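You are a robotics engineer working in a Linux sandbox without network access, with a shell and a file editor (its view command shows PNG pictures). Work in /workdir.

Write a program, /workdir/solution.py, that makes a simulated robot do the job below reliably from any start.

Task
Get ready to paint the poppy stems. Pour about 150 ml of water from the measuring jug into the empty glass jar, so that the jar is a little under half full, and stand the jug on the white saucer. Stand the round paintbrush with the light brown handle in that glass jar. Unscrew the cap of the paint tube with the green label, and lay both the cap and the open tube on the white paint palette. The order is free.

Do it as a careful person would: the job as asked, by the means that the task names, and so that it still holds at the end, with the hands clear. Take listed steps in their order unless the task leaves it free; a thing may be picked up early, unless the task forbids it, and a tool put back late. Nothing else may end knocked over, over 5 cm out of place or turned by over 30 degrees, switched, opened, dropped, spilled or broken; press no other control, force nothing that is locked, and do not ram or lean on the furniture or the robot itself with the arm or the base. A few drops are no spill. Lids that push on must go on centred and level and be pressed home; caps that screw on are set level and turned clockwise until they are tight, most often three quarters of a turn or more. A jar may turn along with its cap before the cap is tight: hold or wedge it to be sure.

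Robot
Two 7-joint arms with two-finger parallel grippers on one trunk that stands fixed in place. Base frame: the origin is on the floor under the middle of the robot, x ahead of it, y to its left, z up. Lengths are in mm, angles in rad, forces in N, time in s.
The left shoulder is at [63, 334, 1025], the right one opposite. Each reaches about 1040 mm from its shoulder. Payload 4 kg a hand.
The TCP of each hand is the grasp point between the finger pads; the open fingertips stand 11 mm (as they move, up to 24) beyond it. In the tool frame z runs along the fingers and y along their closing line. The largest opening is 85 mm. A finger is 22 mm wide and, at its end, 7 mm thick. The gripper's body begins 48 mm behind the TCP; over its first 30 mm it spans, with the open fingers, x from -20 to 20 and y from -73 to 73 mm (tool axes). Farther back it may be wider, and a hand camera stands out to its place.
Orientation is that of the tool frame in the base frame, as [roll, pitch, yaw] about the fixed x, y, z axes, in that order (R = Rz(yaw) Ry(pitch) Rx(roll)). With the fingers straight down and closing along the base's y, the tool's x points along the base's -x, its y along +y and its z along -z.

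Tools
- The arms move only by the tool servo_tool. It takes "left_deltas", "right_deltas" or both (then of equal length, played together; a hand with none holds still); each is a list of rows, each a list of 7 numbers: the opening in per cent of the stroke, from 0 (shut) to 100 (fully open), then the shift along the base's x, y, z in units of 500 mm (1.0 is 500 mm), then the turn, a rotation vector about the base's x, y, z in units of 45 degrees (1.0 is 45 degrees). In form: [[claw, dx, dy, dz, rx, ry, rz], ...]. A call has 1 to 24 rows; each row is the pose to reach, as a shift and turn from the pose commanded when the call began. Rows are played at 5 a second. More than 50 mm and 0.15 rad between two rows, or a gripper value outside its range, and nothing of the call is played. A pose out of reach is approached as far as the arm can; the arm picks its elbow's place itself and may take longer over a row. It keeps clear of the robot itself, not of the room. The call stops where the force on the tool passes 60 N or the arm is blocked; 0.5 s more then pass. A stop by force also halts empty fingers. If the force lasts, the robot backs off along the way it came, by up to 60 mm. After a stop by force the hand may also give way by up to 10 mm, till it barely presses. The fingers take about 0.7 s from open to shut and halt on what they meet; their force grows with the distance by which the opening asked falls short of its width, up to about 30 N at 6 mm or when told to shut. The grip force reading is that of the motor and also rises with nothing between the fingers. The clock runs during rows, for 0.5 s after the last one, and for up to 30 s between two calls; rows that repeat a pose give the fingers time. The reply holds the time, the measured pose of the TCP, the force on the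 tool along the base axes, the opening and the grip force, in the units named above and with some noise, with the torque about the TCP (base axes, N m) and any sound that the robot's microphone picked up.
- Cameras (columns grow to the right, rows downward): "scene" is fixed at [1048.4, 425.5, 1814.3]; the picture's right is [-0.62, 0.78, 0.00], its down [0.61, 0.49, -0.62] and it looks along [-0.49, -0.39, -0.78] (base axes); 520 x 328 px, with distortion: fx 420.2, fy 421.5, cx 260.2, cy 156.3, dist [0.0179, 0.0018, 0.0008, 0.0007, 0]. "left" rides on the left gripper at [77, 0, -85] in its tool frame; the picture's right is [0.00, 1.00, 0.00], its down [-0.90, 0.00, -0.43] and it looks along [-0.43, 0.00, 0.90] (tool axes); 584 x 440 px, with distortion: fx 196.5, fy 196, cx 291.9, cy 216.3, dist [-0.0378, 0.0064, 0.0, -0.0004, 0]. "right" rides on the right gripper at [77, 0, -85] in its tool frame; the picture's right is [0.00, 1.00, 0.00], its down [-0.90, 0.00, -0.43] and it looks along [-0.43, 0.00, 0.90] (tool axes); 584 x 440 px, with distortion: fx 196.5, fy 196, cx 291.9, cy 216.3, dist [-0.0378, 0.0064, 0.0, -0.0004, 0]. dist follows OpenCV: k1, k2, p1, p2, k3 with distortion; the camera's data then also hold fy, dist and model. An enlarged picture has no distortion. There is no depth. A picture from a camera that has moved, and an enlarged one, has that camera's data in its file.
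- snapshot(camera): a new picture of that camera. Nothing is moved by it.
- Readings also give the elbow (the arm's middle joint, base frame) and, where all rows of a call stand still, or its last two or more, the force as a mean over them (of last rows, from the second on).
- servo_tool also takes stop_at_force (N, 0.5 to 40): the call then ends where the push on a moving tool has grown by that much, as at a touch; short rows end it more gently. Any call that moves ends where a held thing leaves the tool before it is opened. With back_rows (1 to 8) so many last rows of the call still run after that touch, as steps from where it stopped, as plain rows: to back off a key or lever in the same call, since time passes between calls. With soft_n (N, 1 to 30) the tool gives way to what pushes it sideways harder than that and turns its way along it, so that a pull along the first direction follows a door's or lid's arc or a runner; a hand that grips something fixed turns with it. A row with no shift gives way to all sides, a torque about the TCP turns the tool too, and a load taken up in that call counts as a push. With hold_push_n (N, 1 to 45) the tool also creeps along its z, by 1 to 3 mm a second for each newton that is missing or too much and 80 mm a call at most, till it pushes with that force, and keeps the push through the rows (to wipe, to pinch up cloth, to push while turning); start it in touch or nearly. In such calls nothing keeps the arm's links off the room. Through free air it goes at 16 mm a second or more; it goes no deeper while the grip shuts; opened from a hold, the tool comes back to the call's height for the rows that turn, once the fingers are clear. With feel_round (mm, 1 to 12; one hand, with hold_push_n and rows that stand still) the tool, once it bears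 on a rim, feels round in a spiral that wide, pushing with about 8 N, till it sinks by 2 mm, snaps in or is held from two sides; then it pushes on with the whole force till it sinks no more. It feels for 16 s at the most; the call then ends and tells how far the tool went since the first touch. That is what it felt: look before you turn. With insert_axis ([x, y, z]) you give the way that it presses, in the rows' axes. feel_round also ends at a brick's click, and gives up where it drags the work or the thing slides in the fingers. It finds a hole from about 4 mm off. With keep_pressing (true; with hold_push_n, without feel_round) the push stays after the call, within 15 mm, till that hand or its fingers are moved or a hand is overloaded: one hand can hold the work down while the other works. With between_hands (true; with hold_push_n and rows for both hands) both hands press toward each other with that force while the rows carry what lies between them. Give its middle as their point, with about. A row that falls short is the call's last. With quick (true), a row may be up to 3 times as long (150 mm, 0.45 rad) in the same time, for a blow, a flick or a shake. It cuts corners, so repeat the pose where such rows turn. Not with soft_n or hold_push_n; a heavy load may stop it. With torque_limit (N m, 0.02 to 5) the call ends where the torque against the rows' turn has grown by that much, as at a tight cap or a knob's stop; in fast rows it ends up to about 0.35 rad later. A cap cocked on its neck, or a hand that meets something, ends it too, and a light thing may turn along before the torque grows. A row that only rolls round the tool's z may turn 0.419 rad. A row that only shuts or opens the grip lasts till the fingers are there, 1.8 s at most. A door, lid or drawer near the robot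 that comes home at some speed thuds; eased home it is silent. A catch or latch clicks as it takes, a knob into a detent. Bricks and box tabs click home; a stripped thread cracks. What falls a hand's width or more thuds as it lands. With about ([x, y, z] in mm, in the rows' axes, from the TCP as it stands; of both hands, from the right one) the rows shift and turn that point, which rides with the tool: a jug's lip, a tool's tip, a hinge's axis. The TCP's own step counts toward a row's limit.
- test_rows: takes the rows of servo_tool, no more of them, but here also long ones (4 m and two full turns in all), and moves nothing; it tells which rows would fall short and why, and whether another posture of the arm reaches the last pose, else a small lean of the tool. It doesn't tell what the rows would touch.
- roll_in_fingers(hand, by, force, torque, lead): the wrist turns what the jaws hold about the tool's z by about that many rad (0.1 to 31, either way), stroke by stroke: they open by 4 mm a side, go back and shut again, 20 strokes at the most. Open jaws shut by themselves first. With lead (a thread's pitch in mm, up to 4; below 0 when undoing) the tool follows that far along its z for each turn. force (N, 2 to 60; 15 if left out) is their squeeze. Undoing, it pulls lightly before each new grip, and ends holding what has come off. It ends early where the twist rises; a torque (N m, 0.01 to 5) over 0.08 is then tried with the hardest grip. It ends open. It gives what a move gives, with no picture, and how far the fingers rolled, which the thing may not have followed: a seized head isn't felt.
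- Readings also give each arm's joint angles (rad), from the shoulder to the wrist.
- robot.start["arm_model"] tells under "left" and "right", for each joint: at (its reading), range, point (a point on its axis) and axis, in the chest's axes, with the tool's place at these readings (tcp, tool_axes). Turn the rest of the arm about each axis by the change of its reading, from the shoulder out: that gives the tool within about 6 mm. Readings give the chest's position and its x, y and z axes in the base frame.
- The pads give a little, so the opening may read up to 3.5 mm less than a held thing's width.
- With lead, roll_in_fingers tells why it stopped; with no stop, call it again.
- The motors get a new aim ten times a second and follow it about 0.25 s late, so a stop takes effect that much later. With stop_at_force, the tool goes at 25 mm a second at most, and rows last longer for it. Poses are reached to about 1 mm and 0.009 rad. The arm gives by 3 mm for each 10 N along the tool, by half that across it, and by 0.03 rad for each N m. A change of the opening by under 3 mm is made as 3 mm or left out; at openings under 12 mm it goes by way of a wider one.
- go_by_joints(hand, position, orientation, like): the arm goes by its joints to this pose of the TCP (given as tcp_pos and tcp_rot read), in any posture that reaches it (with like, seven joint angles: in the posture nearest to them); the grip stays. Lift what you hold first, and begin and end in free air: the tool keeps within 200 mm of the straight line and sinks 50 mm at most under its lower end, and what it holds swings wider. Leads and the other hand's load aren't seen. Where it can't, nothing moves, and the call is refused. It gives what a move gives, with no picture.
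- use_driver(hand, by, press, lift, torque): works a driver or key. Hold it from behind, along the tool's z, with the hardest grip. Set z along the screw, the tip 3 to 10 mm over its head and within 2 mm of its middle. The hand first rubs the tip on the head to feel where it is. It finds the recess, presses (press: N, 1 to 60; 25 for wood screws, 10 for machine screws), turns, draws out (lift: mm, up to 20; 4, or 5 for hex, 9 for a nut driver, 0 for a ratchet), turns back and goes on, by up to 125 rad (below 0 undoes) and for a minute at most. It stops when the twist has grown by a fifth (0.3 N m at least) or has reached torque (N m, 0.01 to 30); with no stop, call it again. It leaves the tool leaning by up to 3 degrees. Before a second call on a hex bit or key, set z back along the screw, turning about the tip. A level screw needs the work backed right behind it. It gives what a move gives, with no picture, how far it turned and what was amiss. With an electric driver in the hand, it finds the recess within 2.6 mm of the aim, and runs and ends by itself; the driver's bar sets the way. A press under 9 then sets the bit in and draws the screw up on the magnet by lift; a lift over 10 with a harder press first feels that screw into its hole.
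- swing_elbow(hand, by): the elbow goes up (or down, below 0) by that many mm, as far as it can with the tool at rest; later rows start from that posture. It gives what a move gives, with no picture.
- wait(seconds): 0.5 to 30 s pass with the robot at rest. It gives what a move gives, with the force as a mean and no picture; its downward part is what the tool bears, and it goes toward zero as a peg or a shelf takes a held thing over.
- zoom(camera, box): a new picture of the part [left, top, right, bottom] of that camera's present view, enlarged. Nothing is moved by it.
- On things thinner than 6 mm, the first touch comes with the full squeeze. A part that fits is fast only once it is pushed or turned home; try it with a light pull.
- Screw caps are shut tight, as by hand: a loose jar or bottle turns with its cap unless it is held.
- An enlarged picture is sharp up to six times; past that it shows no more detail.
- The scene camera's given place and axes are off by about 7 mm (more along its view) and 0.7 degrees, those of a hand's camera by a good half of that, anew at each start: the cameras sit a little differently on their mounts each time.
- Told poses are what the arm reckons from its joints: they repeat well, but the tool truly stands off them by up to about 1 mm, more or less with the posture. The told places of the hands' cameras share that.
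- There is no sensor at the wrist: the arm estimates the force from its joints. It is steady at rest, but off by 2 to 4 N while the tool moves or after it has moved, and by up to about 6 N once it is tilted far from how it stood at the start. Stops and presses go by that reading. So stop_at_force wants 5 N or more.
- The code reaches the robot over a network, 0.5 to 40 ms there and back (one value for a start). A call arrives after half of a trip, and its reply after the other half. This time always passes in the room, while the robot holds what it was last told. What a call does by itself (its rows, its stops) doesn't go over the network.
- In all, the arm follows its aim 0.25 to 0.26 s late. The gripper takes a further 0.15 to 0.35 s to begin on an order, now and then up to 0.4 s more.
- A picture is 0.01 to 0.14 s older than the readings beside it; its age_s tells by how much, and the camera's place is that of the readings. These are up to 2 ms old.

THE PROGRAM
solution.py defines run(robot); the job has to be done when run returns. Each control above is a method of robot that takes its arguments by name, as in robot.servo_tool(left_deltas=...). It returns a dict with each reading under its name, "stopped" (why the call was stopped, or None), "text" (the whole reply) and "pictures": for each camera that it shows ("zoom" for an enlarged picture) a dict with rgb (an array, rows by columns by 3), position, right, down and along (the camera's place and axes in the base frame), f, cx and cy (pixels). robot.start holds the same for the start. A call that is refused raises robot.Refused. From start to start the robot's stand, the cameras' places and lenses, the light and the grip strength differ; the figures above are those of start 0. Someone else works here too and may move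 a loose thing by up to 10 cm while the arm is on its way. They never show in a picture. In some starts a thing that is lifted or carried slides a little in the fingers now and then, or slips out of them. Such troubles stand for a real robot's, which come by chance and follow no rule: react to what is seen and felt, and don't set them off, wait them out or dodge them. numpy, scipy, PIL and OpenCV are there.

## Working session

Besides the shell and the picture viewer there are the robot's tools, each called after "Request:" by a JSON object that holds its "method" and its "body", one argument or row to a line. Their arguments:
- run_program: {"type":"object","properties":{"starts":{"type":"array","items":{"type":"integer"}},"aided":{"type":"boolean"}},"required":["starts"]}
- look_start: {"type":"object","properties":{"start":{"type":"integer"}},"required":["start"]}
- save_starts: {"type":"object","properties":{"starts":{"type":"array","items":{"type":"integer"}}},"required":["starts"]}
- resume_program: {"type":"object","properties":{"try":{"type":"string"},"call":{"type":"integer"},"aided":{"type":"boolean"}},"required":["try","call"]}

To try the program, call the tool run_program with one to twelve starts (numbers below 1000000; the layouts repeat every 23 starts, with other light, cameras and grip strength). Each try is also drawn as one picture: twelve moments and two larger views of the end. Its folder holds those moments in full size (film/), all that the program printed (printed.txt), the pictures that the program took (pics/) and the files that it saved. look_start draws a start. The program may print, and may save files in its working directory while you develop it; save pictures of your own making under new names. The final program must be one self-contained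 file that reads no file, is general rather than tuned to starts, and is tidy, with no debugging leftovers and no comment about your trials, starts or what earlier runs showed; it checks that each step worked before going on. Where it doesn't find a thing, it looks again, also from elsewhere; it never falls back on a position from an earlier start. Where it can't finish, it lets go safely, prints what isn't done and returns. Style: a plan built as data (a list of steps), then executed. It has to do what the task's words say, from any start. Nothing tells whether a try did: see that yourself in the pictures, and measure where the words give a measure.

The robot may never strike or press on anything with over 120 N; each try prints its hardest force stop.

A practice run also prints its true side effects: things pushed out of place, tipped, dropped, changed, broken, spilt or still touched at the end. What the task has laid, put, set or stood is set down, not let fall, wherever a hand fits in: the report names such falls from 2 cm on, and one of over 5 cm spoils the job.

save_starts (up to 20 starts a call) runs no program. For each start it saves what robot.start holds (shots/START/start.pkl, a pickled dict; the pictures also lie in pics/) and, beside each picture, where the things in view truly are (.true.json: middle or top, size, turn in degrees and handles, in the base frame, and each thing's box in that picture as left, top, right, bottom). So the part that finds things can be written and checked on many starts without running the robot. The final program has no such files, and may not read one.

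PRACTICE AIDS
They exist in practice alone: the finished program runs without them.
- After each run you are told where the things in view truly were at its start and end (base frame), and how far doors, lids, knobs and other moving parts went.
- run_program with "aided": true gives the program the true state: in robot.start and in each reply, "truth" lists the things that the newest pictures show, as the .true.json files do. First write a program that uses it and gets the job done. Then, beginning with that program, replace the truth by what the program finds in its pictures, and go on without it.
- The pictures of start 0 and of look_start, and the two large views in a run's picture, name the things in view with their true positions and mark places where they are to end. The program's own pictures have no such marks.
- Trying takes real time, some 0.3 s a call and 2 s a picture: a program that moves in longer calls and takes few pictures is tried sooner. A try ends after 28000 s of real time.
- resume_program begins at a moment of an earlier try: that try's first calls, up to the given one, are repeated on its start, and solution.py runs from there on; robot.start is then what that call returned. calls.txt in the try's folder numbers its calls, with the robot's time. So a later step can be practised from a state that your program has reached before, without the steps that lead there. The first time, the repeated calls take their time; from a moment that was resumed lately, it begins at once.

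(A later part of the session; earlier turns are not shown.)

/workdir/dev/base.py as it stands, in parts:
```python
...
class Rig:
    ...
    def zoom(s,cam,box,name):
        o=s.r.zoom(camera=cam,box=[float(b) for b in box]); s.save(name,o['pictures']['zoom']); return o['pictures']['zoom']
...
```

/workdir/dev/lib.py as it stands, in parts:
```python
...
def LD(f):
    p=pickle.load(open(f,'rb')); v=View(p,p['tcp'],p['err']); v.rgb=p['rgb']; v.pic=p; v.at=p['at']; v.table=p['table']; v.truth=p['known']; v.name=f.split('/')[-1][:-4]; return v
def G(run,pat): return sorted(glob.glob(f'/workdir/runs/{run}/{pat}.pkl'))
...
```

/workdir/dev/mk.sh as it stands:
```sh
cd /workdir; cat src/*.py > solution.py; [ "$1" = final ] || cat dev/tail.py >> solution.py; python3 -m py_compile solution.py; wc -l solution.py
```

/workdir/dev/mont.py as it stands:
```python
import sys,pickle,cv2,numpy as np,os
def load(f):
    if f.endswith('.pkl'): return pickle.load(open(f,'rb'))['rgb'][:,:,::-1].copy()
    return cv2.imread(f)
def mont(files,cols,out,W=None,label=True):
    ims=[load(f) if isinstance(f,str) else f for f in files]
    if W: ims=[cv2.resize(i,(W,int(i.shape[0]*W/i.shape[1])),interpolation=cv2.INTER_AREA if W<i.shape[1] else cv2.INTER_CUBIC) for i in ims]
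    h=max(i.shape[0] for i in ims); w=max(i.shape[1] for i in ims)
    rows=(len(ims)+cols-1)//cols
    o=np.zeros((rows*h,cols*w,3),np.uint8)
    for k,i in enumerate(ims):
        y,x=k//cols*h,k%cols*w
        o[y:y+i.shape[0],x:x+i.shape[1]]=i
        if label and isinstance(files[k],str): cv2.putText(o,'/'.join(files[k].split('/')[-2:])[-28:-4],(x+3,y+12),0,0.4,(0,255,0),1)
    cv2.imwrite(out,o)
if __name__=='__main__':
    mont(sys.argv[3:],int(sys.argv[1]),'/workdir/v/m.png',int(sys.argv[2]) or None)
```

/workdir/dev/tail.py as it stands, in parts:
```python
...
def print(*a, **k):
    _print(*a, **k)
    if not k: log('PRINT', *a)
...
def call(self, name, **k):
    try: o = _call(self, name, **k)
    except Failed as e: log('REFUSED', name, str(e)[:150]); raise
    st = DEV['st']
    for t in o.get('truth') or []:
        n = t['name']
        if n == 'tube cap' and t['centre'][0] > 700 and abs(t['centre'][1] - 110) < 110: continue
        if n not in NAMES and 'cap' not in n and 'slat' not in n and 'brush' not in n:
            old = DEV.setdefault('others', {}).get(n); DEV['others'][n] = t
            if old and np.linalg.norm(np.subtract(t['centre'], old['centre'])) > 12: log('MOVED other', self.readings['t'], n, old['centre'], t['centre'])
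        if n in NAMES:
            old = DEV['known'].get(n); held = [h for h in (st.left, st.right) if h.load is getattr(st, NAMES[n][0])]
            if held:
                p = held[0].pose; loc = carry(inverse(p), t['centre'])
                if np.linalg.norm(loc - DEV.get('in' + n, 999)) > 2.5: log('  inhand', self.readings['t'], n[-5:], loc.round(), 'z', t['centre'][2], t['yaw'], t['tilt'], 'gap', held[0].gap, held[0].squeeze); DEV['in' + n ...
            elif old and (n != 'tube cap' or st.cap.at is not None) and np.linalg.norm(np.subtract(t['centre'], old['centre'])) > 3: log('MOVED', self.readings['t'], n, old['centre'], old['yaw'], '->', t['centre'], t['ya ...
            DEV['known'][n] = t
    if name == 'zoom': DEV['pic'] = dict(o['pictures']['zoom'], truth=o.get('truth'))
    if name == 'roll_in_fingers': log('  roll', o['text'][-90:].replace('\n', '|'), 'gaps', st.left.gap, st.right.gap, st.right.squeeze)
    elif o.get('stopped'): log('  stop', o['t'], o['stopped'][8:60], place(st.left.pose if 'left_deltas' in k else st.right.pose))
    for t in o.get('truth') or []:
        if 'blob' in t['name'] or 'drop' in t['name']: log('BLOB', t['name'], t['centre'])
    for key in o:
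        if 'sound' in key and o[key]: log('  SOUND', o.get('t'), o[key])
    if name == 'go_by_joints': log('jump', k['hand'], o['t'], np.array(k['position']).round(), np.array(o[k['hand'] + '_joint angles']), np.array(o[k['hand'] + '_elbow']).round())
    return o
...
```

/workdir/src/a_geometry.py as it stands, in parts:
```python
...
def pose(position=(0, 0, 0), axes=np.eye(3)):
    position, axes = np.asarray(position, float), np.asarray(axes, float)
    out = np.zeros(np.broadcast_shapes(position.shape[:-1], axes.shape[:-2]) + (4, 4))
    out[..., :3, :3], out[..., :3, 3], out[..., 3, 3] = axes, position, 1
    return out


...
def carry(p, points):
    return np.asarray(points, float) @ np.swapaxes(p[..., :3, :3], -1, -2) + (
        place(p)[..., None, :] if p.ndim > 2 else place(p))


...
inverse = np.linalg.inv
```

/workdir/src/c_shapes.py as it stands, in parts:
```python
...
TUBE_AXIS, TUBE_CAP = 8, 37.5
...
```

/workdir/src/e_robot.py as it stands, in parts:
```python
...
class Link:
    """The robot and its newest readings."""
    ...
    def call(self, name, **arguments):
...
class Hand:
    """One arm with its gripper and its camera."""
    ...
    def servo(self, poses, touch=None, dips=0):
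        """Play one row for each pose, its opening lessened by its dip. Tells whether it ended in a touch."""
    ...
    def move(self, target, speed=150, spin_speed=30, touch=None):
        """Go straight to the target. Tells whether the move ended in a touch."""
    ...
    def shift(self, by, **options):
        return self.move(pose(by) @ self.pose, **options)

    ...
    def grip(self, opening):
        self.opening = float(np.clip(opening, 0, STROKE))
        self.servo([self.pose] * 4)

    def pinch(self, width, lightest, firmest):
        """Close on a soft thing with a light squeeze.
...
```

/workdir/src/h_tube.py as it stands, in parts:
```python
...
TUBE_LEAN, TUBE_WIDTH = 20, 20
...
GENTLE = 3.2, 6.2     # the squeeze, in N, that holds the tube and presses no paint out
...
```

View /workdir/v/m.png

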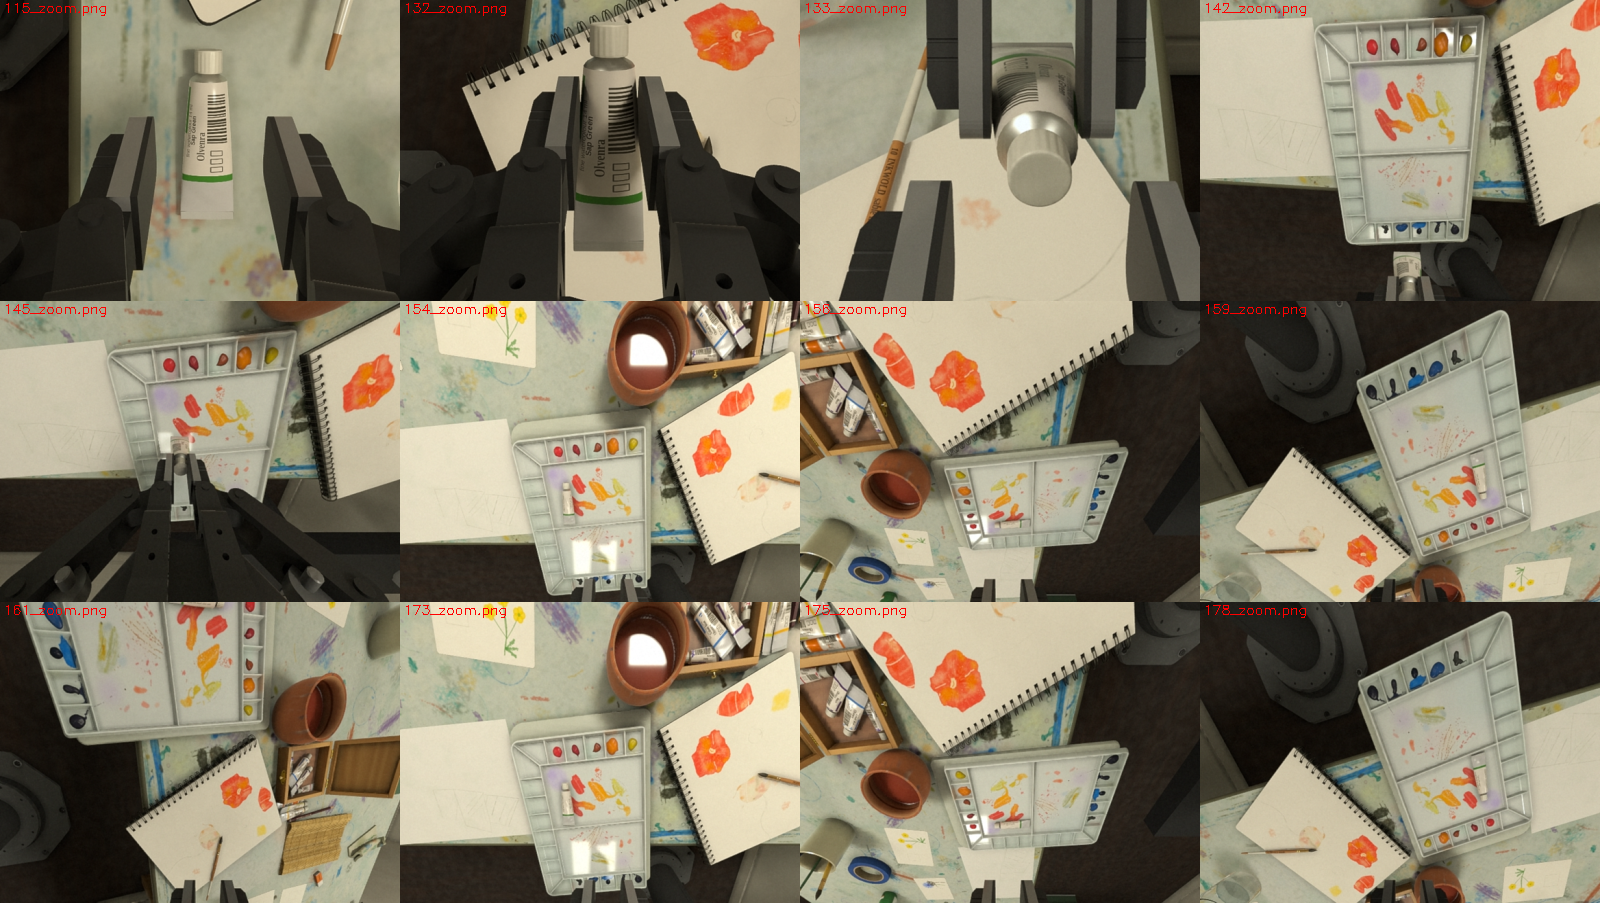

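```bash
cd /workdir && cp solution.py dev/final_v1.py && grep -h -E "roll|pinch" runs/04[34]_*/log.txt | cut -c1-150 | sed 's/.*rolled/rolled/' | head -60; bash dev/mk.sh && sed -i "s/o\['text'\]\[-90:\]/o['text'][-260:]/" dev/tail.py && bash dev/mk.sh
```

```text
  pinch 1.5 20.0 4.2
rolled: -11.345|strokes: 4|stopped: it has come off its thread and is still held gaps 12.8 20.0 3.3
  pinch 1.5 20.0 3.7
rolled: -11.345|strokes: 4|stopped: it has come off its thread and is still held gaps 12.5 19.5 3.6
  pinch 1.5 19.7 4.5
rolled: -11.345|strokes: 4|stopped: it has come off its thread and is still held gaps 12.4 19.7 3.6
  pinch 1.5 20.0 2.9
  pinch 1.9 20.4 0.0
  pinch 2.3 19.6 5.2
rolled: -11.345|strokes: 4|stopped: it has come off its thread and is still held gaps 12.9 19.6 4.8
  pinch 1.5 19.6 3.8
rolled: -11.345|strokes: 4|stopped: it has come off its thread and is still held gaps 12.4 19.6 3.3
  pinch 1.5 20.0 2.0
  pinch 1.9 19.6 4.3
rolled: -11.345|strokes: 4|stopped: it has come off its thread and is still held gaps 12.4 19.6 3.6
  pinch 1.5 20.1 4.2
rolled: -11.345|strokes: 4|stopped: it has come off its thread and is still held gaps 12.5 20.1 2.8
  pinch 1.5 19.8 4.9
rolled: -11.345|strokes: 4|stopped: it has come off its thread and is still held gaps 12.5 19.5 4.5
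  pinch 1.5 20.1 3.4
rolled: -11.345|strokes: 4|stopped: it has come off its thread and is still held gaps 12.9 20.1 3.2
  pinch 1.5 19.9 3.6
rolled: -11.345|strokes: 4|stopped: it has come off its thread and is still held gaps 12.5 19.9 2.9
  pinch 1.5 20.1 4.0
rolled: -11.345|strokes: 4|stopped: it has come off its thread and is still held gaps 12.4 20.1 4.0
  pinch 1.5 19.6 3.8
rolled: -11.345|strokes: 4|stopped: it has come off its thread and is still held gaps 12.3 19.6 2.1
  pinch 1.5 20.0 3.3
rolled: -11.345|strokes: 4|stopped: it has come off its thread and is still held gaps 12.4 20.0 3.6
  pinch 1.5 19.5 4.5
rolled: -11.345|strokes: 4|stopped: it has come off its thread and is still held gaps 12.3 19.5 3.8
  pinch 1.5 19.9 3.6
rolled: -11.345|strokes: 4|stopped: it has come off its thread and is still held gaps 12.4 19.5 2.1
  pinch 1.5 20.1 3.4
rolled: -11.345|strokes: 4|stopped: it has come off its thread and is still held gaps 12.4 20.1 2.4
  pinch 1.5 20.1 4.5
rolled: -11.345|strokes: 4|stopped: it has come off its thread and is still held gaps 12.4 20.1 3.5
  pinch 1.5 20.0 3.9
rolled: -11.345|strokes: 4|stopped: it has come off its thread and is still held gaps 12.4 20.0 3.4
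  pinch 1.5 20.1 4.9
rolled: -11.345|strokes: 4|stopped: it has come off its thread and is still held gaps 12.4 20.1 3.4
  pinch 1.5 19.6 5.0
rolled: -11.345|strokes: 4|stopped: it has come off its thread and is still held gaps 12.4 19.6 3.2
  pinch 1.5 20.0 3.8
rolled: -11.345|strokes: 4|stopped: it has come off its thread and is still held gaps 12.4 20.0 2.8
  pinch 1.5 20.0 2.5
  pinch 1.9 20.0 4.3
rolled: -11.345|strokes: 4|stopped: it has come off its thread and is still held gaps 12.4 20.0 3.7
  pinch 1.5 20.0 2.3
  pinch 1.9 20.5 0.1
  pinch 2.3 19.6 6.4
  pinch 1.9 20.0 5.0
rolled: -11.345|strokes: 4|stopped: it has come off its thread and is still held gaps 12.4 20.0 4.7
  pinch 1.5 20.0 3.2
rolled: -11.345|strokes: 4|stopped: it has come off its thread and is still held gaps 12.4 19.6 2.9
1472 solution.py
1472 solution.py
```

Request:
{"method": "run_program", "body": {
  "starts": [6006],
  "aided": true
}}

```text
start 6006: the program ran to its end; ended at 498 s after 205 calls; force stops 0; side effects: none; picture: runs/047_start6006/film.png
truly, at the start (base frame, mm): measuring jug middle [580.0, -295.0, 822.0], turned -90.0 degrees; glass jar middle [640.0, -160.0, 802.0], turned -90.0 degrees; saucer middle [780.0, -410.0, 760.0], turned -90.0 degrees; round paintbrush middle [578.0, -26.0, 769.0], turned 168.0 degrees; sap green paint tube middle [511.0, -143.0, 757.0], turned 1.0 degrees; paint palette middle [517.0, 366.0, 765.0], turned -84.0 degrees; poppy page middle [589.0, 69.0, 765.0], turned to -0.0 degrees (shut 0.0, open 160.0); sketchbook middle [583.0, 80.0, 761.0], turned -61.0 degrees; tube cap middle [510.0, -104.0, 759.0], turned 1.0 degrees; palette lid middle [516.0, 362.0, 754.0], turned -84.0 degrees; terracotta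 water pot middle [745.0, 280.0, 795.0], turned -90.0 degrees; violet paint tube middle [762.0, 175.0, 760.0], turned 6.0 degrees
truly, at the end (base frame, mm): measuring jug middle [770.0, -399.0, 834.0], turned 134.0 degrees; glass jar middle [640.0, -160.0, 802.0], turned -90.0 degrees; saucer middle [780.0, -410.0, 760.0], turned -90.0 degrees; round paintbrush middle [642.0, -150.0, 825.0], turned -32.0 degrees; sap green paint tube middle [576.0, 308.0, 768.0], turned -38.0 degrees; paint palette middle [517.0, 366.0, 765.0], turned -84.0 degrees; palette lid middle [516.0, 362.0, 754.0], turned -84.0 degrees; tube cap middle [572.0, 404.0, 766.0], turned 90.0 degrees; pencil sketch middle [564.0, 641.0, 750.0], its own corners [[447.0, 780.0, 751.0], [472.0, 484.0, 750.0], [681.0, 502.0, 750.0], [656.0, 798.0, 750.0]], 100% lying open
truly, parts that move: poppy page turns from 0 (shut) to 160 (open) degrees: -0 at the start, -0 to -0 on the way, -0 at the end; bamboo slats turns from 62 (shut) to 0 (open) degrees: 62.3 at the start, 62.3 to 62.3 on the way, 62.3 at the end; bamboo slats turns from 115 (shut) to 0 (open) degrees: 115.5 at the start, 115.5 to 115.5 on the way, 115.5 at the end; bamboo slats turns from 62 (shut) to 0 (open) degrees: 62.3 at the start, 62.3 to 62.3 on the way, 62.3 at the end; bamboo slats turns from 30 (shut) to 0 (open) degrees: -0 at the start, -0 to -0 on the way, -0 at the end; bamboo slats turns from 115 (shut) to 0 (open) degrees: 115.5 at the start, 115.5 to 115.5 on the way, 115.5 at the end; bamboo slats turns from 30 (shut) to 0 (open) degrees: 2.3 at the start, 2.3 to 2.3 on the way, 2.3 at the end; bamboo slats turns from 30 (shut) to 0 (open) degrees: 0 at the start, 0 to 0 on the way, 0 at the end
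All done.
```

```bash
cd /workdir && grep -E "roll|pinch|tube" runs/047_start6006/log.txt | cut -c1-260 | head -14; sed -n 92,116p runs/046_start6006/calls.txt | tr '\n' ';'; cat > solution.py <<'E'
import numpy as np
def show(tag, o):
    print(tag, 't', o.get('t'), 'R gap', o['right_finger_gap'], o['right_finger_force'], 'L gap', o['left_finger_gap'], o['left_finger_force'],
          'L', o['left_tcp_pos'], o['left_force'], 'R', o['right_tcp_pos'], o['right_force'], o.get('stopped'))
    for t in o.get('truth') or []:
        if 'sap' in t['name'] or t['name'] == 'tube cap' and t['centre'][2] > 800: print('   ', t['name'], t['centre'], t['yaw'], t['tilt'])
def run(robot):
    show('start', robot.start)
    z = robot.zoom(camera='right', box=[150, 100, 430, 310]); show('zoom', dict(robot.start, truth=z.get('truth')))
    o = robot.roll_in_fingers(hand='left', by=-14, force=12, lead=-1.5)
    show('roll', o); print(o['text'][-120:])
    z = robot.zoom(camera='right', box=[150, 100, 430, 310]); show('zoom', dict(o, truth=z.get('truth')))
    robot.zoom(camera='left', box=[150, 100, 430, 310])
E
```

```text
take_tube 227.2 cpu 41
  see 038_take_tube_r paint tube True 0.7 shift 1.3 err [-0.3 -0.3  4.9] 0.4
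  see 039_take_tube_r paint tube True 0.7 shift 1.8 err [-0.6 -2.1  4.5] 0.4
  pinch 1.5 19.9 3.1
  pinch 1.9 19.9 3.3
  inhand 252.0  tube [-15.0, -1.0, 18.0] z 794.0 2.0 87 gap 19.9 3.0
  inhand 321.3  tube [-17.0, -2.0, 16.0] z 919.0 2.0 59 gap 19.5 1.7
  roll .073, 1.766, -1.223, 0.983, 2.283]|right_elbow: [319.0, -305.1, 1356.0]|chest position: [0.1, -0.0, 1024.8]|chest axes: [[1.0, 0.0, 0.0], [0.0, 1.0, 0.0], [0.0, 0.0, 1.0]]|fingers rolled: -11.345|strokes: 4|stopped: it has come off its thread and is sti
take_tube 356.2 cpu 43
lay_tube 356.2 cpu 43
  see 046_lay_tube_l palette True 0.42 shift 0.3 err [1.9 1.7 0.2] 0.1
  inhand 370.6  tube [-19.0, -1.0, 15.0] z 942.0 -36.0 85 gap 19.5 2.7
  see 047_lay_tube_r palette True 0.32 shift 1.7 err [3.5 1.1 0.2] -0.1
  inhand 376.8  tube [-17.0, -1.0, 12.0] z 768.0 -38.0 87 gap 19.5 2.6
92 224.3 s servo_tool;93 229.7 s go_by_joints;94 231.4 s servo_tool;95 231.4 s zoom;96 232.8 s servo_tool;97 234.7 s servo_tool;98 237.1 s servo_tool;99 238.0 s servo_tool;100 239.1 s servo_tool;101 240.5 s servo_tool;102 242.2 s servo_tool;103 243.9 s servo_tool;104 247.1 s go_by_joints;105 248.2 s servo_tool;106 250.3 s servo_tool;107 262.4 s go_by_joints;108 263.9 s servo_tool;109 263.9 s zoom;110 263.9 s zoom;111 265.2 s servo_tool;112 267.1 s servo_tool;113 279.3 s roll_in_fingers;114 280.9 s servo_tool;115 283.4 s servo_tool;116 294.2 s go_by_joints;
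```

Request:
{"method": "resume_program", "body": {
  "try": "046_start6006",
  "call": 112,
  "aided": true
}}

```text
start 6006: the program ran to its end; ended at 279 s after 4 calls; force stops 0; side effects: tube green is still touched; tube green/cap is still touched; picture: runs/048_start6006/film.png
truly, at the start (base frame, mm): measuring jug middle [580.0, -295.0, 822.0], turned -90.0 degrees; glass jar middle [640.0, -160.0, 802.0], turned -90.0 degrees; saucer middle [780.0, -410.0, 760.0], turned -90.0 degrees; round paintbrush middle [578.0, -26.0, 769.0], turned 168.0 degrees; sap green paint tube middle [511.0, -143.0, 757.0], turned 1.0 degrees; paint palette middle [517.0, 366.0, 765.0], turned -84.0 degrees; poppy page middle [589.0, 69.0, 765.0], turned to -0.0 degrees (shut 0.0, open 160.0); sketchbook middle [583.0, 80.0, 761.0], turned -61.0 degrees; tube cap middle [510.0, -104.0, 759.0], turned 1.0 degrees; palette lid middle [516.0, 362.0, 754.0], turned -84.0 degrees; terracotta water pot middle [745.0, 280.0, 795.0], turned -90.0 degrees; violet paint tube middle [762.0, 175.0, 760.0], turned 6.0 degrees
truly, at the end (base frame, mm): measuring jug middle [770.0, -399.0, 834.0], turned 134.0 degrees; glass jar middle [640.0, -160.0, 802.0], turned -90.0 degrees; saucer middle [780.0, -410.0, 760.0], turned -91.0 degrees; round paintbrush middle [578.0, -26.0, 769.0], turned 168.0 degrees; sap green paint tube middle [519.0, 11.0, 922.0], turned -56.0 degrees; paint palette middle [517.0, 366.0, 765.0], turned -84.0 degrees; tube cap middle [515.0, 43.0, 943.0], turned -55.0 degrees; poppy page middle [589.0, 69.0, 765.0], turned to -0.0 degrees (shut 0.0, open 160.0); sketchbook middle [583.0, 80.0, 761.0], turned -61.0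 degrees; violet paint tube middle [762.0, 175.0, 760.0], turned 6.0 degrees; orange paint tube middle [787.0, 105.0, 754.0], turned -82.0 degrees; zinc white paint tube middle [783.0, 158.0, 759.0], turned -174.0 degrees; lemon yellow paint tube middle [802.0, 94.0, 757.0], turned -80.0 degrees; mauve paint tube middle [798.0, 155.0, 767.0], turned -51.0 degrees; deep yellow paint tube middle [807.0, 77.0, 755.0], turned -75.0 degrees; cobalt blue paint tube middle [789.0, 178.0, 765.0], turned -41.0 degrees
truly, parts that move: poppy page turns from 0 (shut) to 160 (open) degrees: -0 at the start, -0 to -0 on the way, -0 at the end; bamboo slats turns from 115 (shut) to 0 (open) degrees: 115.5 at the start, 115.5 to 115.5 on the way, 115.5 at the end; bamboo slats turns from 62 (shut) to 0 (open) degrees: 62.3 at the start, 62.3 to 62.3 on the way, 62.3 at the end; bamboo slats turns from 30 (shut) to 0 (open) degrees: 2.3 at the start, 2.3 to 2.3 on the way, 2.3 at the end; bamboo slats turns from 115 (shut) to 0 (open) degrees: 115.5 at the start, 115.5 to 115.5 on the way, 115.5 at the end; bamboo slats turns from 30 (shut) to 0 (open) degrees: 0 at the start, 0 to 0 on the way, 0 at the end
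start t 267.1 R gap 19.9 3.0 L gap 30.0 0.0 L [517.2, 51.1, 948.2] [3.4, 1.1, 2.7] R [519.9, -0.1, 941.2] [0.4, 2.3, 0.0] None
    sap green paint tube [517.0, 7.0, 919.0] 0.0 52
    tube cap [517.0, 37.0, 943.0] 0.0 52
zoom t 267.1 R gap 19.9 3.0 L gap 30.0 0.0 L [517.2, 51.1, 948.2] [3.4, 1.1, 2.7] R [519.9, -0.1, 941.2] [0.4, 2.3, 0.0] None
    sap green paint tube [517.0, 7.0, 919.0] 0.0 52
    tube cap [517.0, 37.0, 943.0] 0.0 52
roll t 279.2 R gap 18.5 0.0 L gap 12.4 32.4 L [517.0, 56.9, 950.5] [3.4, -0.8, 2.2] R [519.9, 0.1, 940.8] [0.1, 4.2, -0.7] it has come off its thread and is still held
    sap green paint tube [519.0, 11.0, 922.0] -56.0 56
    tube cap [515.0, 43.0, 944.0] -55.0 57
0.0, 1.0, 0.0], [0.0, 0.0, 1.0]]
fingers rolled: -5.061
strokes: 2
stopped: it has come off its thread and is still held
zoom t 279.2 R gap 18.5 0.0 L gap 12.4 32.4 L [517.0, 56.9, 950.5] [3.4, -0.8, 2.2] R [519.9, 0.1, 940.8] [0.1, 4.2, -0.7] it has come off its thread and is still held
    sap green paint tube [519.0, 11.0, 922.0] -56.0 56
    tube cap [515.0, 43.0, 944.0] -55.0 57
```

```bash
cd /workdir && cat > dev/x_probe.py <<'E'
def show(tag, link):
    o = link.readings
    z = link.robot.zoom(camera='right', box=[180, 120, 400, 286])
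    print(tag, 't', o.get('t'), 'R', o['right_finger_gap'], o['right_finger_force'], 'L', o['left_finger_gap'], o['left_finger_force'], o['left_force'], o.get('stopped'), o.get('fingers rolled'),
          [(t['name'][:9], t['centre'], t['yaw'], t['tilt']) for t in z.get('truth') or [] if 'sap' in t['name'] or 'blob' in t['name'] or t['name'] == 'tube cap' and t['centre'][2] > 800])
def run(robot):
    link = Link(robot)
    def hand(side):
        h = Hand.__new__(Hand); h.link, h.side = link, side; h.opening = h.gap; return h
    left, right = hand('left'), hand('right')
    show('start', link)
    right.grip(0); show('hard', link)
    link.call('roll_in_fingers', hand='left', by=-2, force=12, lead=-1.5); show('loosen', link)
    left.grip(0); show('left shut', link)
    right.pinch(TUBE_WIDTH, *GENTLE); show('pinched', link)
    link.call('roll_in_fingers', hand='left', by=-14, force=12, lead=-1.5); show('off', link)
    left.opening = 0
    left.shift(-30 * left.pose[:3, 2], speed=40); show('away', link)
    link.call('wait', seconds=5); show('later', link)
E
cat src/*.py dev/x_probe.py > solution.py; python3 -m py_compile solution.py && echo ok
```

```text
ok
```

Request:
{"method": "resume_program", "body": {
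  "try": "046_start6006",
  "call": 112,
  "aided": true
}}

```text
start 6006: the program crashed; ended at 321 s after 27 calls; force stops 0; side effects: tube green broken; tube green is still touched; tube green/cap is still touched; picture: runs/049_start6006/film.png
truly, at the start (base frame, mm): measuring jug middle [580.0, -295.0, 822.0], turned -90.0 degrees; glass jar middle [640.0, -160.0, 802.0], turned -90.0 degrees; saucer middle [780.0, -410.0, 760.0], turned -90.0 degrees; round paintbrush middle [578.0, -26.0, 769.0], turned 168.0 degrees; sap green paint tube middle [511.0, -143.0, 757.0], turned 1.0 degrees; paint palette middle [517.0, 366.0, 765.0], turned -84.0 degrees; poppy page middle [589.0, 69.0, 765.0], turned to -0.0 degrees (shut 0.0, open 160.0); sketchbook middle [583.0, 80.0, 761.0], turned -61.0 degrees; tube cap middle [510.0, -104.0, 759.0], turned 1.0 degrees; palette lid middle [516.0, 362.0, 754.0], turned -84.0 degrees; terracotta water pot middle [745.0, 280.0, 795.0], turned -90.0 degrees; violet paint tube middle [762.0, 175.0, 760.0], turned 6.0 degrees
truly, at the end (base frame, mm): measuring jug middle [770.0, -399.0, 834.0], turned 134.0 degrees; glass jar middle [640.0, -160.0, 802.0], turned -90.0 degrees; saucer middle [780.0, -410.0, 760.0], turned -91.0 degrees; round paintbrush middle [578.0, -26.0, 769.0], turned 168.0 degrees; sap green paint tube middle [517.0, 6.0, 919.0], turned 0.0 degrees; paint palette middle [517.0, 366.0, 765.0], turned -84.0 degrees; tube cap middle [518.0, 39.0, 940.0], turned 132.0 degrees; poppy page middle [589.0, 69.0, 765.0], turned to -0.0 degrees (shut 0.0, open 160.0); sketchbook middle [583.0, 80.0, 761.0], turned -61.0 degrees; violet paint tube middle [762.0, 175.0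, 760.0], turned 6.0 degrees; tube cap middle [786.0, 130.0, 760.0], turned -174.0 degrees; orange paint tube middle [787.0, 105.0, 754.0], turned -82.0 degrees; zinc white paint tube middle [783.0, 158.0, 759.0], turned -174.0 degrees; lemon yellow paint tube middle [802.0, 94.0, 757.0], turned -80.0 degrees; deep yellow paint tube middle [807.0, 77.0, 755.0], turned -75.0 degrees; mauve paint tube middle [798.0, 155.0, 767.0], turned -51.0 degrees
truly, parts that move: poppy page turns from 0 (shut) to 160 (open) degrees: -0 at the start, -0 to -0 on the way, -0 at the end
start t 267.1 R 19.9 3.0 L 30.0 0.0 [3.4, 1.1, 2.7] None None [('sap green', [517.0, 7.0, 919.0], 0.0, 52), ('tube cap', [517.0, 37.0, 943.0], 0.0, 52)]
hard t 269.4 R 14.1 23.9 L 30.0 0.1 [3.5, 0.9, 2.6] None None [('sap green', [518.0, 7.0, 918.0], 0.0, 51), ('tube cap', [518.0, 37.0, 942.0], 0.0, 51)]
loosen t 288.6 R 13.7 22.6 L 19.5 0.0 [2.2, 0.2, 2.0] None -2.007 [('sap green', [517.0, 8.0, 920.0], 0.0, 56), ('tube cap', [518.0, 40.0, 941.0], 130.0, 56)]
left shut t 290.4 R 13.7 21.5 L 13.2 32.5 [2.5, 1.7, 2.9] None None [('sap green', [517.0, 7.0, 920.0], 0.0, 56), ('tube cap', [518.0, 39.0, 941.0], 131.0, 57)]
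Traceback (most recent call last):
  File "solution.py", line 1378, in run
    right.pinch(TUBE_WIDTH, *GENTLE); show('pinched', link)
    ~~~~~~~~~~~^^^^^^^^^^^^^^^^^^^^^
  File "solution.py", line 718, in pinch
    raise Failed(f"no light grip came about: {self.squeeze} N at {self.gap} mm")
<run_path>.Failed: no light grip came about: 0.0 N at 20.4 mm
```

```bash
cd /workdir && grep -h -E "follow.*unscrew" runs/04[347]_*/log.txt | sed 's/\.0\b//g; s/ *follow ..._unscrew_cap_r//' | cut -c1-120; cat > dev/x_probe.py <<'E'
def run(robot):
    link = Link(robot)
    def hand(side):
        h = Hand.__new__(Hand); h.link, h.side = link, side; h.opening = h.gap; return h
    left, right = hand('left'), hand('right')
    left.grip(0)
    g = right.pose
    for dip in (1.9, 2.3, 2.3, 2.7, 2.7, 1.5, 3.1, 3.1, 1.5, 3.5, 3.5, 1.5):
        right.opening = 26; right.servo([pose(4 * g[:3, 2] * -1) @ g] * 3)
        right.opening = 20
        right.servo([pose(-r * g[:3, 2]) @ g for r in (3, 2, 1, 0)], dips=(dip, dip, 0, 0))
        z = link.robot.zoom(camera='right', box=[180, 120, 400, 286])
        t = [t for t in z['truth'] if 'sap' in t['name']][0]
        print(dip, right.gap, right.squeeze, t['size'], [k for k in t if k not in ('name', 'centre', 'size', 'yaw', 'tilt', 'foot_top_z', 'box')], link.readings.get('sound'))
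E
cat src/*.py dev/x_probe.py > solution.py; python3 -m py_compile solution.py && echo ok
```

```text
 [0.49, 0.62] [0.45, -0.06] tcp [7, -2, 25] err [ 0.1 -0.2  3.8] was [ 0.4 -0.2  1.1] tilt 33.6/52
 [0.64, 0.56] [0.58, 0.1] tcp [6, 0, 28] err [-0.  -0.5  2. ] was [ 0.1 -1.3  1.2] tilt 31.2/52
 [0.59, 0.58] [0.26, -0.02] tcp [8, 1, 29] err [-0.9 -1.2  1.1] was [-1.1 -0.9  1.6] tilt 32.5/51
 [0.67, 0.62] [0.51, 0.09] tcp [7, -1, 29] err [ 0.7 -0.8  2.1] was [ 0.9 -1.6  1.5] tilt 32.4/52
 [0.45, 0.6] [0.01, 0.22] tcp [6, -0, 26] err [0.2 0.2 3.9] was [-0.1 -0.6  1. ] tilt 34.9/52
 [0.54, 0.59] [0.14, 0.03] tcp [8, 2, 27] err [ 0.1 -0.3  2.4] was [-1.1  0.3  1.3] tilt 32.2/52
 [0.61, 0.66] [0.53, 0.02] tcp [7, 1, 28] err [0.2 0.4 2. ] was [-1.1  0.3  0.9] tilt 33.3/52
 [0.71, 0.65] [-0.25, 0.29] tcp [7, 0, 27] err [-0.3  0.6  3.4] was [-0.7 -0.8  1.5] tilt 35/51
 [0.49, 0.61] [-0.11, 0.01] tcp [6, -2, 27] err [-0.2  0.3  3. ] was [ 0.3 -1.2  0.7] tilt 34/52
 [0.66, 0.66] [-0.4, 0.07] tcp [6, -1, 28] err [-0.5  0.4  2. ] was [-0.4 -2.   0.7] tilt 32.7/52
 [0.62, 0.62] [-0.4, 0.32] tcp [5, 1, 26] err [0.3 1.2 4.7] was [-0.1 -0.3  0.9] tilt 36/52
 [0.55, 0.64] [0.41, 0.34] tcp [8, 1, 27] err [ 0.6 -0.3  2. ] was [ 0.  -0.4  1. ] tilt 33.4/52
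 [0.48, 0.57] [0.32, -0.08] tcp [8, -2, 26] err [-0.3  0.1  3.9] was [-0.2  0.5  2.3] tilt 34.4/52
 [0.56, 0.67] [0.28, 0.17] tcp [6, -0, 27] err [0.3 0.4 3.8] was [-0.1 -0.6  1.4] tilt 32.6/52
 [0.66, 0.63] [-0.04, 0.16] tcp [8, -1, 27] err [ 0.2 -1.   1.3] was [ 0.8 -0.4  1.2] tilt 32/52
 [0.49, 0.63] [-0.03, 0.06] tcp [7, -1, 27] err [-0.4 -0.1  2.2] was [-0.8 -1.4  1.4] tilt 33.3/52
 [0.54, 0.66] [-0.06, 0.15] tcp [6, -0, 27] err [-0.4  1.2  2.3] was [-1.1  0.   0.7] tilt 34/52
 [0.64, 0.57] [-0.1, 0.45] tcp [7, 0, 27] err [0.1 0.6 3.2] was [-0.5 -0.5  2.1] tilt 35.2/52
 [0.71, 0.61] [0.29, 0.02] tcp [7, -0, 29] err [0.1 0.3 2.1] was [-0.6 -0.5  0.9] tilt 33/52
 [0.67, 0.67] [0.51, 0.56] tcp [7, -1, 27] err [ 0.7 -0.2  3.6] was [ 0.  -0.4  0.8] tilt 33.7/52
 [0.57, 0.64] [0.64, 0.06] tcp [7, 1, 28] err [-0.6  0.   1.9] was [-1.2 -0.4  0.7] tilt 33.5/51
 [0.5, 0.68] [-0.03, 0.16] tcp [8, -2, 26] err [-0.1 -0.6  2.9] was [-0.5  0.4  1.3] tilt 33.5/52
 [0.54, 0.6] [-0.38, 0.22] tcp [5, -1, 27] err [-0.1  0.4  3.9] was [-0.7 -1.7  0.8] tilt 35.3/52
 [0.69, 0.65] [0.54, 0.47] tcp [8, -1, 27] err [-0.3 -0.5  3.2] was [-0.  -0.2  1.9] tilt 33.9/52
 [0.49, 0.59] [-0.36, 0.08] tcp [8, -1, 29] err [ 2.3 -2.3  0.5] was [ 1.4 -1.   1.7] tilt 30.6/52
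ok
```

Request:
{"method": "resume_program", "body": {
  "try": "046_start6006",
  "call": 112,
  "aided": true
}}

```text
start 6006: the program ran to its end; ended at 300 s after 37 calls; force stops 0; side effects: tube green is still touched; tube green/cap is still touched; picture: runs/050_start6006/film.png
truly, at the start (base frame, mm): measuring jug middle [580.0, -295.0, 822.0], turned -90.0 degrees; glass jar middle [640.0, -160.0, 802.0], turned -90.0 degrees; saucer middle [780.0, -410.0, 760.0], turned -90.0 degrees; round paintbrush middle [578.0, -26.0, 769.0], turned 168.0 degrees; sap green paint tube middle [511.0, -143.0, 757.0], turned 1.0 degrees; paint palette middle [517.0, 366.0, 765.0], turned -84.0 degrees; poppy page middle [589.0, 69.0, 765.0], turned to -0.0 degrees (shut 0.0, open 160.0); sketchbook middle [583.0, 80.0, 761.0], turned -61.0 degrees; tube cap middle [510.0, -104.0, 759.0], turned 1.0 degrees; palette lid middle [516.0, 362.0, 754.0], turned -84.0 degrees; terracotta water pot middle [745.0, 280.0, 795.0], turned -90.0 degrees; violet paint tube middle [762.0, 175.0, 760.0], turned 6.0 degrees
truly, at the end (base frame, mm): measuring jug middle [770.0, -399.0, 834.0], turned 134.0 degrees; glass jar middle [640.0, -160.0, 802.0], turned -90.0 degrees; saucer middle [780.0, -410.0, 760.0], turned -91.0 degrees; round paintbrush middle [578.0, -26.0, 769.0], turned 168.0 degrees; sap green paint tube middle [518.0, 6.0, 918.0], turned 1.0 degrees; paint palette middle [517.0, 366.0, 765.0], turned -84.0 degrees; tube cap middle [517.0, 37.0, 942.0], turned 1.0 degrees; poppy page middle [589.0, 69.0, 765.0], turned to -0.0 degrees (shut 0.0, open 160.0); sketchbook middle [583.0, 80.0, 761.0], turned -61.0 degrees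; violet paint tube middle [762.0, 175.0, 760.0], turned 6.0 degrees; tube cap middle [786.0, 130.0, 760.0], turned -174.0 degrees; orange paint tube middle [787.0, 105.0, 754.0], turned -82.0 degrees; zinc white paint tube middle [783.0, 158.0, 759.0], turned -174.0 degrees; lemon yellow paint tube middle [802.0, 94.0, 757.0], turned -80.0 degrees; deep yellow paint tube middle [807.0, 77.0, 755.0], turned -75.0 degrees; mauve paint tube middle [798.0, 155.0, 767.0], turned -51.0 degrees
truly, parts that move: poppy page turns from 0 (shut) to 160 (open) degrees: -0 at the start, -0 to -0 on the way, -0 at the end
1.9 20.4 0.1 [25.0, 17.0, 77.0] [] None
2.3 18.9 3.3 [25.0, 17.0, 77.0] [] None
2.3 18.9 3.5 [25.0, 17.0, 77.0] [] None
2.7 18.9 2.6 [25.0, 17.0, 77.0] [] None
2.7 18.9 2.8 [25.0, 17.0, 77.0] [] None
1.5 18.9 1.5 [25.0, 17.0, 77.0] [] None
3.1 18.9 5.2 [25.0, 17.0, 77.0] [] None
3.1 18.9 3.5 [25.0, 17.0, 77.0] [] None
1.5 18.9 0.8 [25.0, 17.0, 77.0] [] None
3.5 18.9 5.3 [25.0, 17.0, 77.0] [] None
3.5 19.9 0.2 [25.0, 17.0, 77.0] [] None
1.5 18.9 1.2 [25.0, 17.0, 77.0] [] None
```

```bash
cd /workdir/dev && cat > t6.py <<'E'
from lib import *
E=[]
for run in sorted(glob.glob('/workdir/runs/04[347]_*')):
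    run=run.split('/')[-1]
    a=G(run,'*unscrew_cap_l'); b=G(run,'*lay_cap_l')
    if not a: continue
    v=LD(a[0]); w=LD(b[0])
    rp,old,_=v.pic['hands']['right']; new=w.pic['hands']['right'][1]
    caps=[t for t in v.pic['truth'] if t['name']=='tube cap' and t['centre'][2]>800]
    c=np.array(caps[0]['centre'])
    e=[carry(inverse(rp@h),c)-(TUBE_CAP,0,9) for h in (new,old)]
    E.append(np.r_[e[0],e[1]]); print(run,e[0].round(1),e[1].round(1))
print(np.mean(E,0),np.std(E,0))
E
python3 t6.py
```

```text
043_start40 [-1.7 -1.3 -2.2] [-0.2  1.3 -0.9]
043_start41 [ 0.  -0.3  1.3] [ 1.2 -0.  -0.8]
043_start42 [1.1 0.5 1. ] [ 0.6 -1.  -1.2]
043_start43 [-0.3  0.2 -0.5] [ 0.7 -0.1 -2.1]
043_start44 [-2.2 -0.7 -3.1] [ 0.2 -0.  -1.4]
043_start45 [-0.4  1.2  0.5] [-0.2 -1.  -0.1]
043_start46 [-0.7  0.6  0.4] [ 0.1 -1.2  0.2]
043_start47 [-1.6 -0.3 -1.7] [ 0.6  0.3 -1.1]
043_start48 [-1.2 -1.4 -0.6] [ 1.4  1.1 -0.5]
043_start49 [-0.6  0.3  0.9] [ 2.1  0.7 -0.8]
043_start50 [-3.4 -0.1 -3.8] [ 0.  -0.2 -1. ]
043_start51 [-0.6 -0.  -0.9] [ 0.   0.2 -1.1]
044_start40 [-1.5 -1.4 -1.8] [-0.9  0.8 -0.7]
044_start52 [-1.7  0.2 -0.6] [ 0.5  0.8 -0.9]
044_start53 [ 0.9 -0.5  1.1] [ 0.5 -0.2 -0.6]
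044_start54 [-0.4 -1.5  0.1] [ 1.2  0.2 -1.2]
044_start55 [-2.1 -1.1 -0.6] [-0.2 -1.2 -0.8]
044_start56 [-1.5 -0.2 -1.6] [ 0.  -0.5 -1.1]
044_start57 [ 0.2 -0.   0. ] [ 1.6 -0.6 -0.6]
044_start58 [-1.6  0.2 -2.3] [ 0.1 -0.1 -0.9]
044_start59 [-0.3  0.4  0.2] [ 0.8 -0.9 -0.3]
044_start60 [-0.3 -0.7 -0.6] [-0.3  0.6 -0.2]
044_start61 [-2.2 -0.2 -3.1] [ 1.2  0.4 -1.7]
044_start62 [-0.6  0.2 -1.4] [-0.1  0.  -0.8]
047_start6006 [2.3 0.4 2.3] [ 0.7  1.6 -1.3]
[-0.82 -0.23 -0.68  0.47  0.03 -0.87] [1.19 0.69 1.5  0.68 0.77 0.49]
```

```bash
cd /workdir && cat > dev/x_probe.py <<'E'
def show(tag, link):
    o = link.readings
    z = link.robot.zoom(camera='right', box=[180, 120, 400, 286])
    T = [t for t in z.get('truth') or [] if 'sap' in t['name'] or 'blob' in t['name'] or t['name'] == 'tube cap' and t['centre'][2] > 800]
    print(tag, 't', o.get('t'), 'R', o['right_finger_gap'], o['right_finger_force'], 'L', o['left_finger_gap'], o['left_finger_force'], o.get('stopped'), o.get('fingers rolled'),
          [(t['name'][:9], t['centre'], t['yaw'], t['tilt']) for t in T])
    return {t['name'][:4]: np.array(t['centre']) for t in T}
def run(robot):
    link = Link(robot)
    def hand(side):
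        h = Hand.__new__(Hand); h.link, h.side = link, side; h.opening = h.gap; return h
    left, right = hand('left'), hand('right')
    c = show('start', link)['tube']
    loc = carry(inverse(left.pose), c); print(loc)
    left.move(left.pose @ pose((loc[0], loc[1], loc[2] - 18.5)), speed=20)
    link.call('roll_in_fingers', hand='left', by=-14, force=12, lead=-1.5); show('off', link)
E
cat src/*.py dev/x_probe.py > solution.py; python3 -m py_compile solution.py && echo ok
```

```text
ok
```

Request:
{"method": "resume_program", "body": {
  "try": "046_start6006",
  "call": 112,
  "aided": true
}}

```text
start 6006: the program ran to its end; ended at 312 s after 4 calls; force stops 0; side effects: tube green is still touched; tube green/cap is still touched; picture: runs/051_start6006/film.png
truly, at the start (base frame, mm): measuring jug middle [580.0, -295.0, 822.0], turned -90.0 degrees; glass jar middle [640.0, -160.0, 802.0], turned -90.0 degrees; saucer middle [780.0, -410.0, 760.0], turned -90.0 degrees; round paintbrush middle [578.0, -26.0, 769.0], turned 168.0 degrees; sap green paint tube middle [511.0, -143.0, 757.0], turned 1.0 degrees; paint palette middle [517.0, 366.0, 765.0], turned -84.0 degrees; poppy page middle [589.0, 69.0, 765.0], turned to -0.0 degrees (shut 0.0, open 160.0); sketchbook middle [583.0, 80.0, 761.0], turned -61.0 degrees; tube cap middle [510.0, -104.0, 759.0], turned 1.0 degrees; palette lid middle [516.0, 362.0, 754.0], turned -84.0 degrees; terracotta water pot middle [745.0, 280.0, 795.0], turned -90.0 degrees; violet paint tube middle [762.0, 175.0, 760.0], turned 6.0 degrees
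truly, at the end (base frame, mm): measuring jug middle [770.0, -399.0, 834.0], turned 134.0 degrees; glass jar middle [640.0, -160.0, 802.0], turned -90.0 degrees; saucer middle [780.0, -410.0, 760.0], turned -91.0 degrees; round paintbrush middle [578.0, -26.0, 769.0], turned 168.0 degrees; sap green paint tube middle [517.0, 6.0, 921.0], turned 2.0 degrees; paint palette middle [517.0, 366.0, 765.0], turned -84.0 degrees; tube cap middle [515.0, 46.0, 945.0], turned -54.0 degrees; poppy page middle [589.0, 69.0, 765.0], turned to -0.0 degrees (shut 0.0, open 160.0); sketchbook middle [583.0, 80.0, 761.0], turned -61.0 degrees; violet paint tube middle [762.0, 175.0, 760.0], turned 6.0 degrees; tube cap middle [786.0, 130.0, 760.0], turned -174.0 degrees; orange paint tube middle [787.0, 105.0, 754.0], turned -82.0 degrees; zinc white paint tube middle [783.0, 158.0, 759.0], turned -174.0 degrees; lemon yellow paint tube middle [802.0, 94.0, 757.0], turned -80.0 degrees; mauve paint tube middle [798.0, 155.0, 767.0], turned -51.0 degrees; cobalt blue paint tube middle [789.0, 178.0, 765.0], turned -41.0 degrees
truly, parts that move: poppy page turns from 0 (shut) to 160 (open) degrees: -0 at the start, -0 to -0 on the way, -0 at the end
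start t 267.1 R 19.9 3.0 L 30.0 0.0 None None [('sap green', [517.0, 7.0, 919.0], 0.0, 52), ('tube cap', [517.0, 37.0, 943.0], 0.0, 52)]
[ 2.67806234  0.43730504 14.78265018]
off t 312.5 R 19.9 3.1 L 12.4 33.1 it has come off its thread and is still held -11.345 [('sap green', [517.0, 6.0, 921.0], 2.0, 59), ('tube cap', [515.0, 46.0, 945.0], -54.0, 59)]
```

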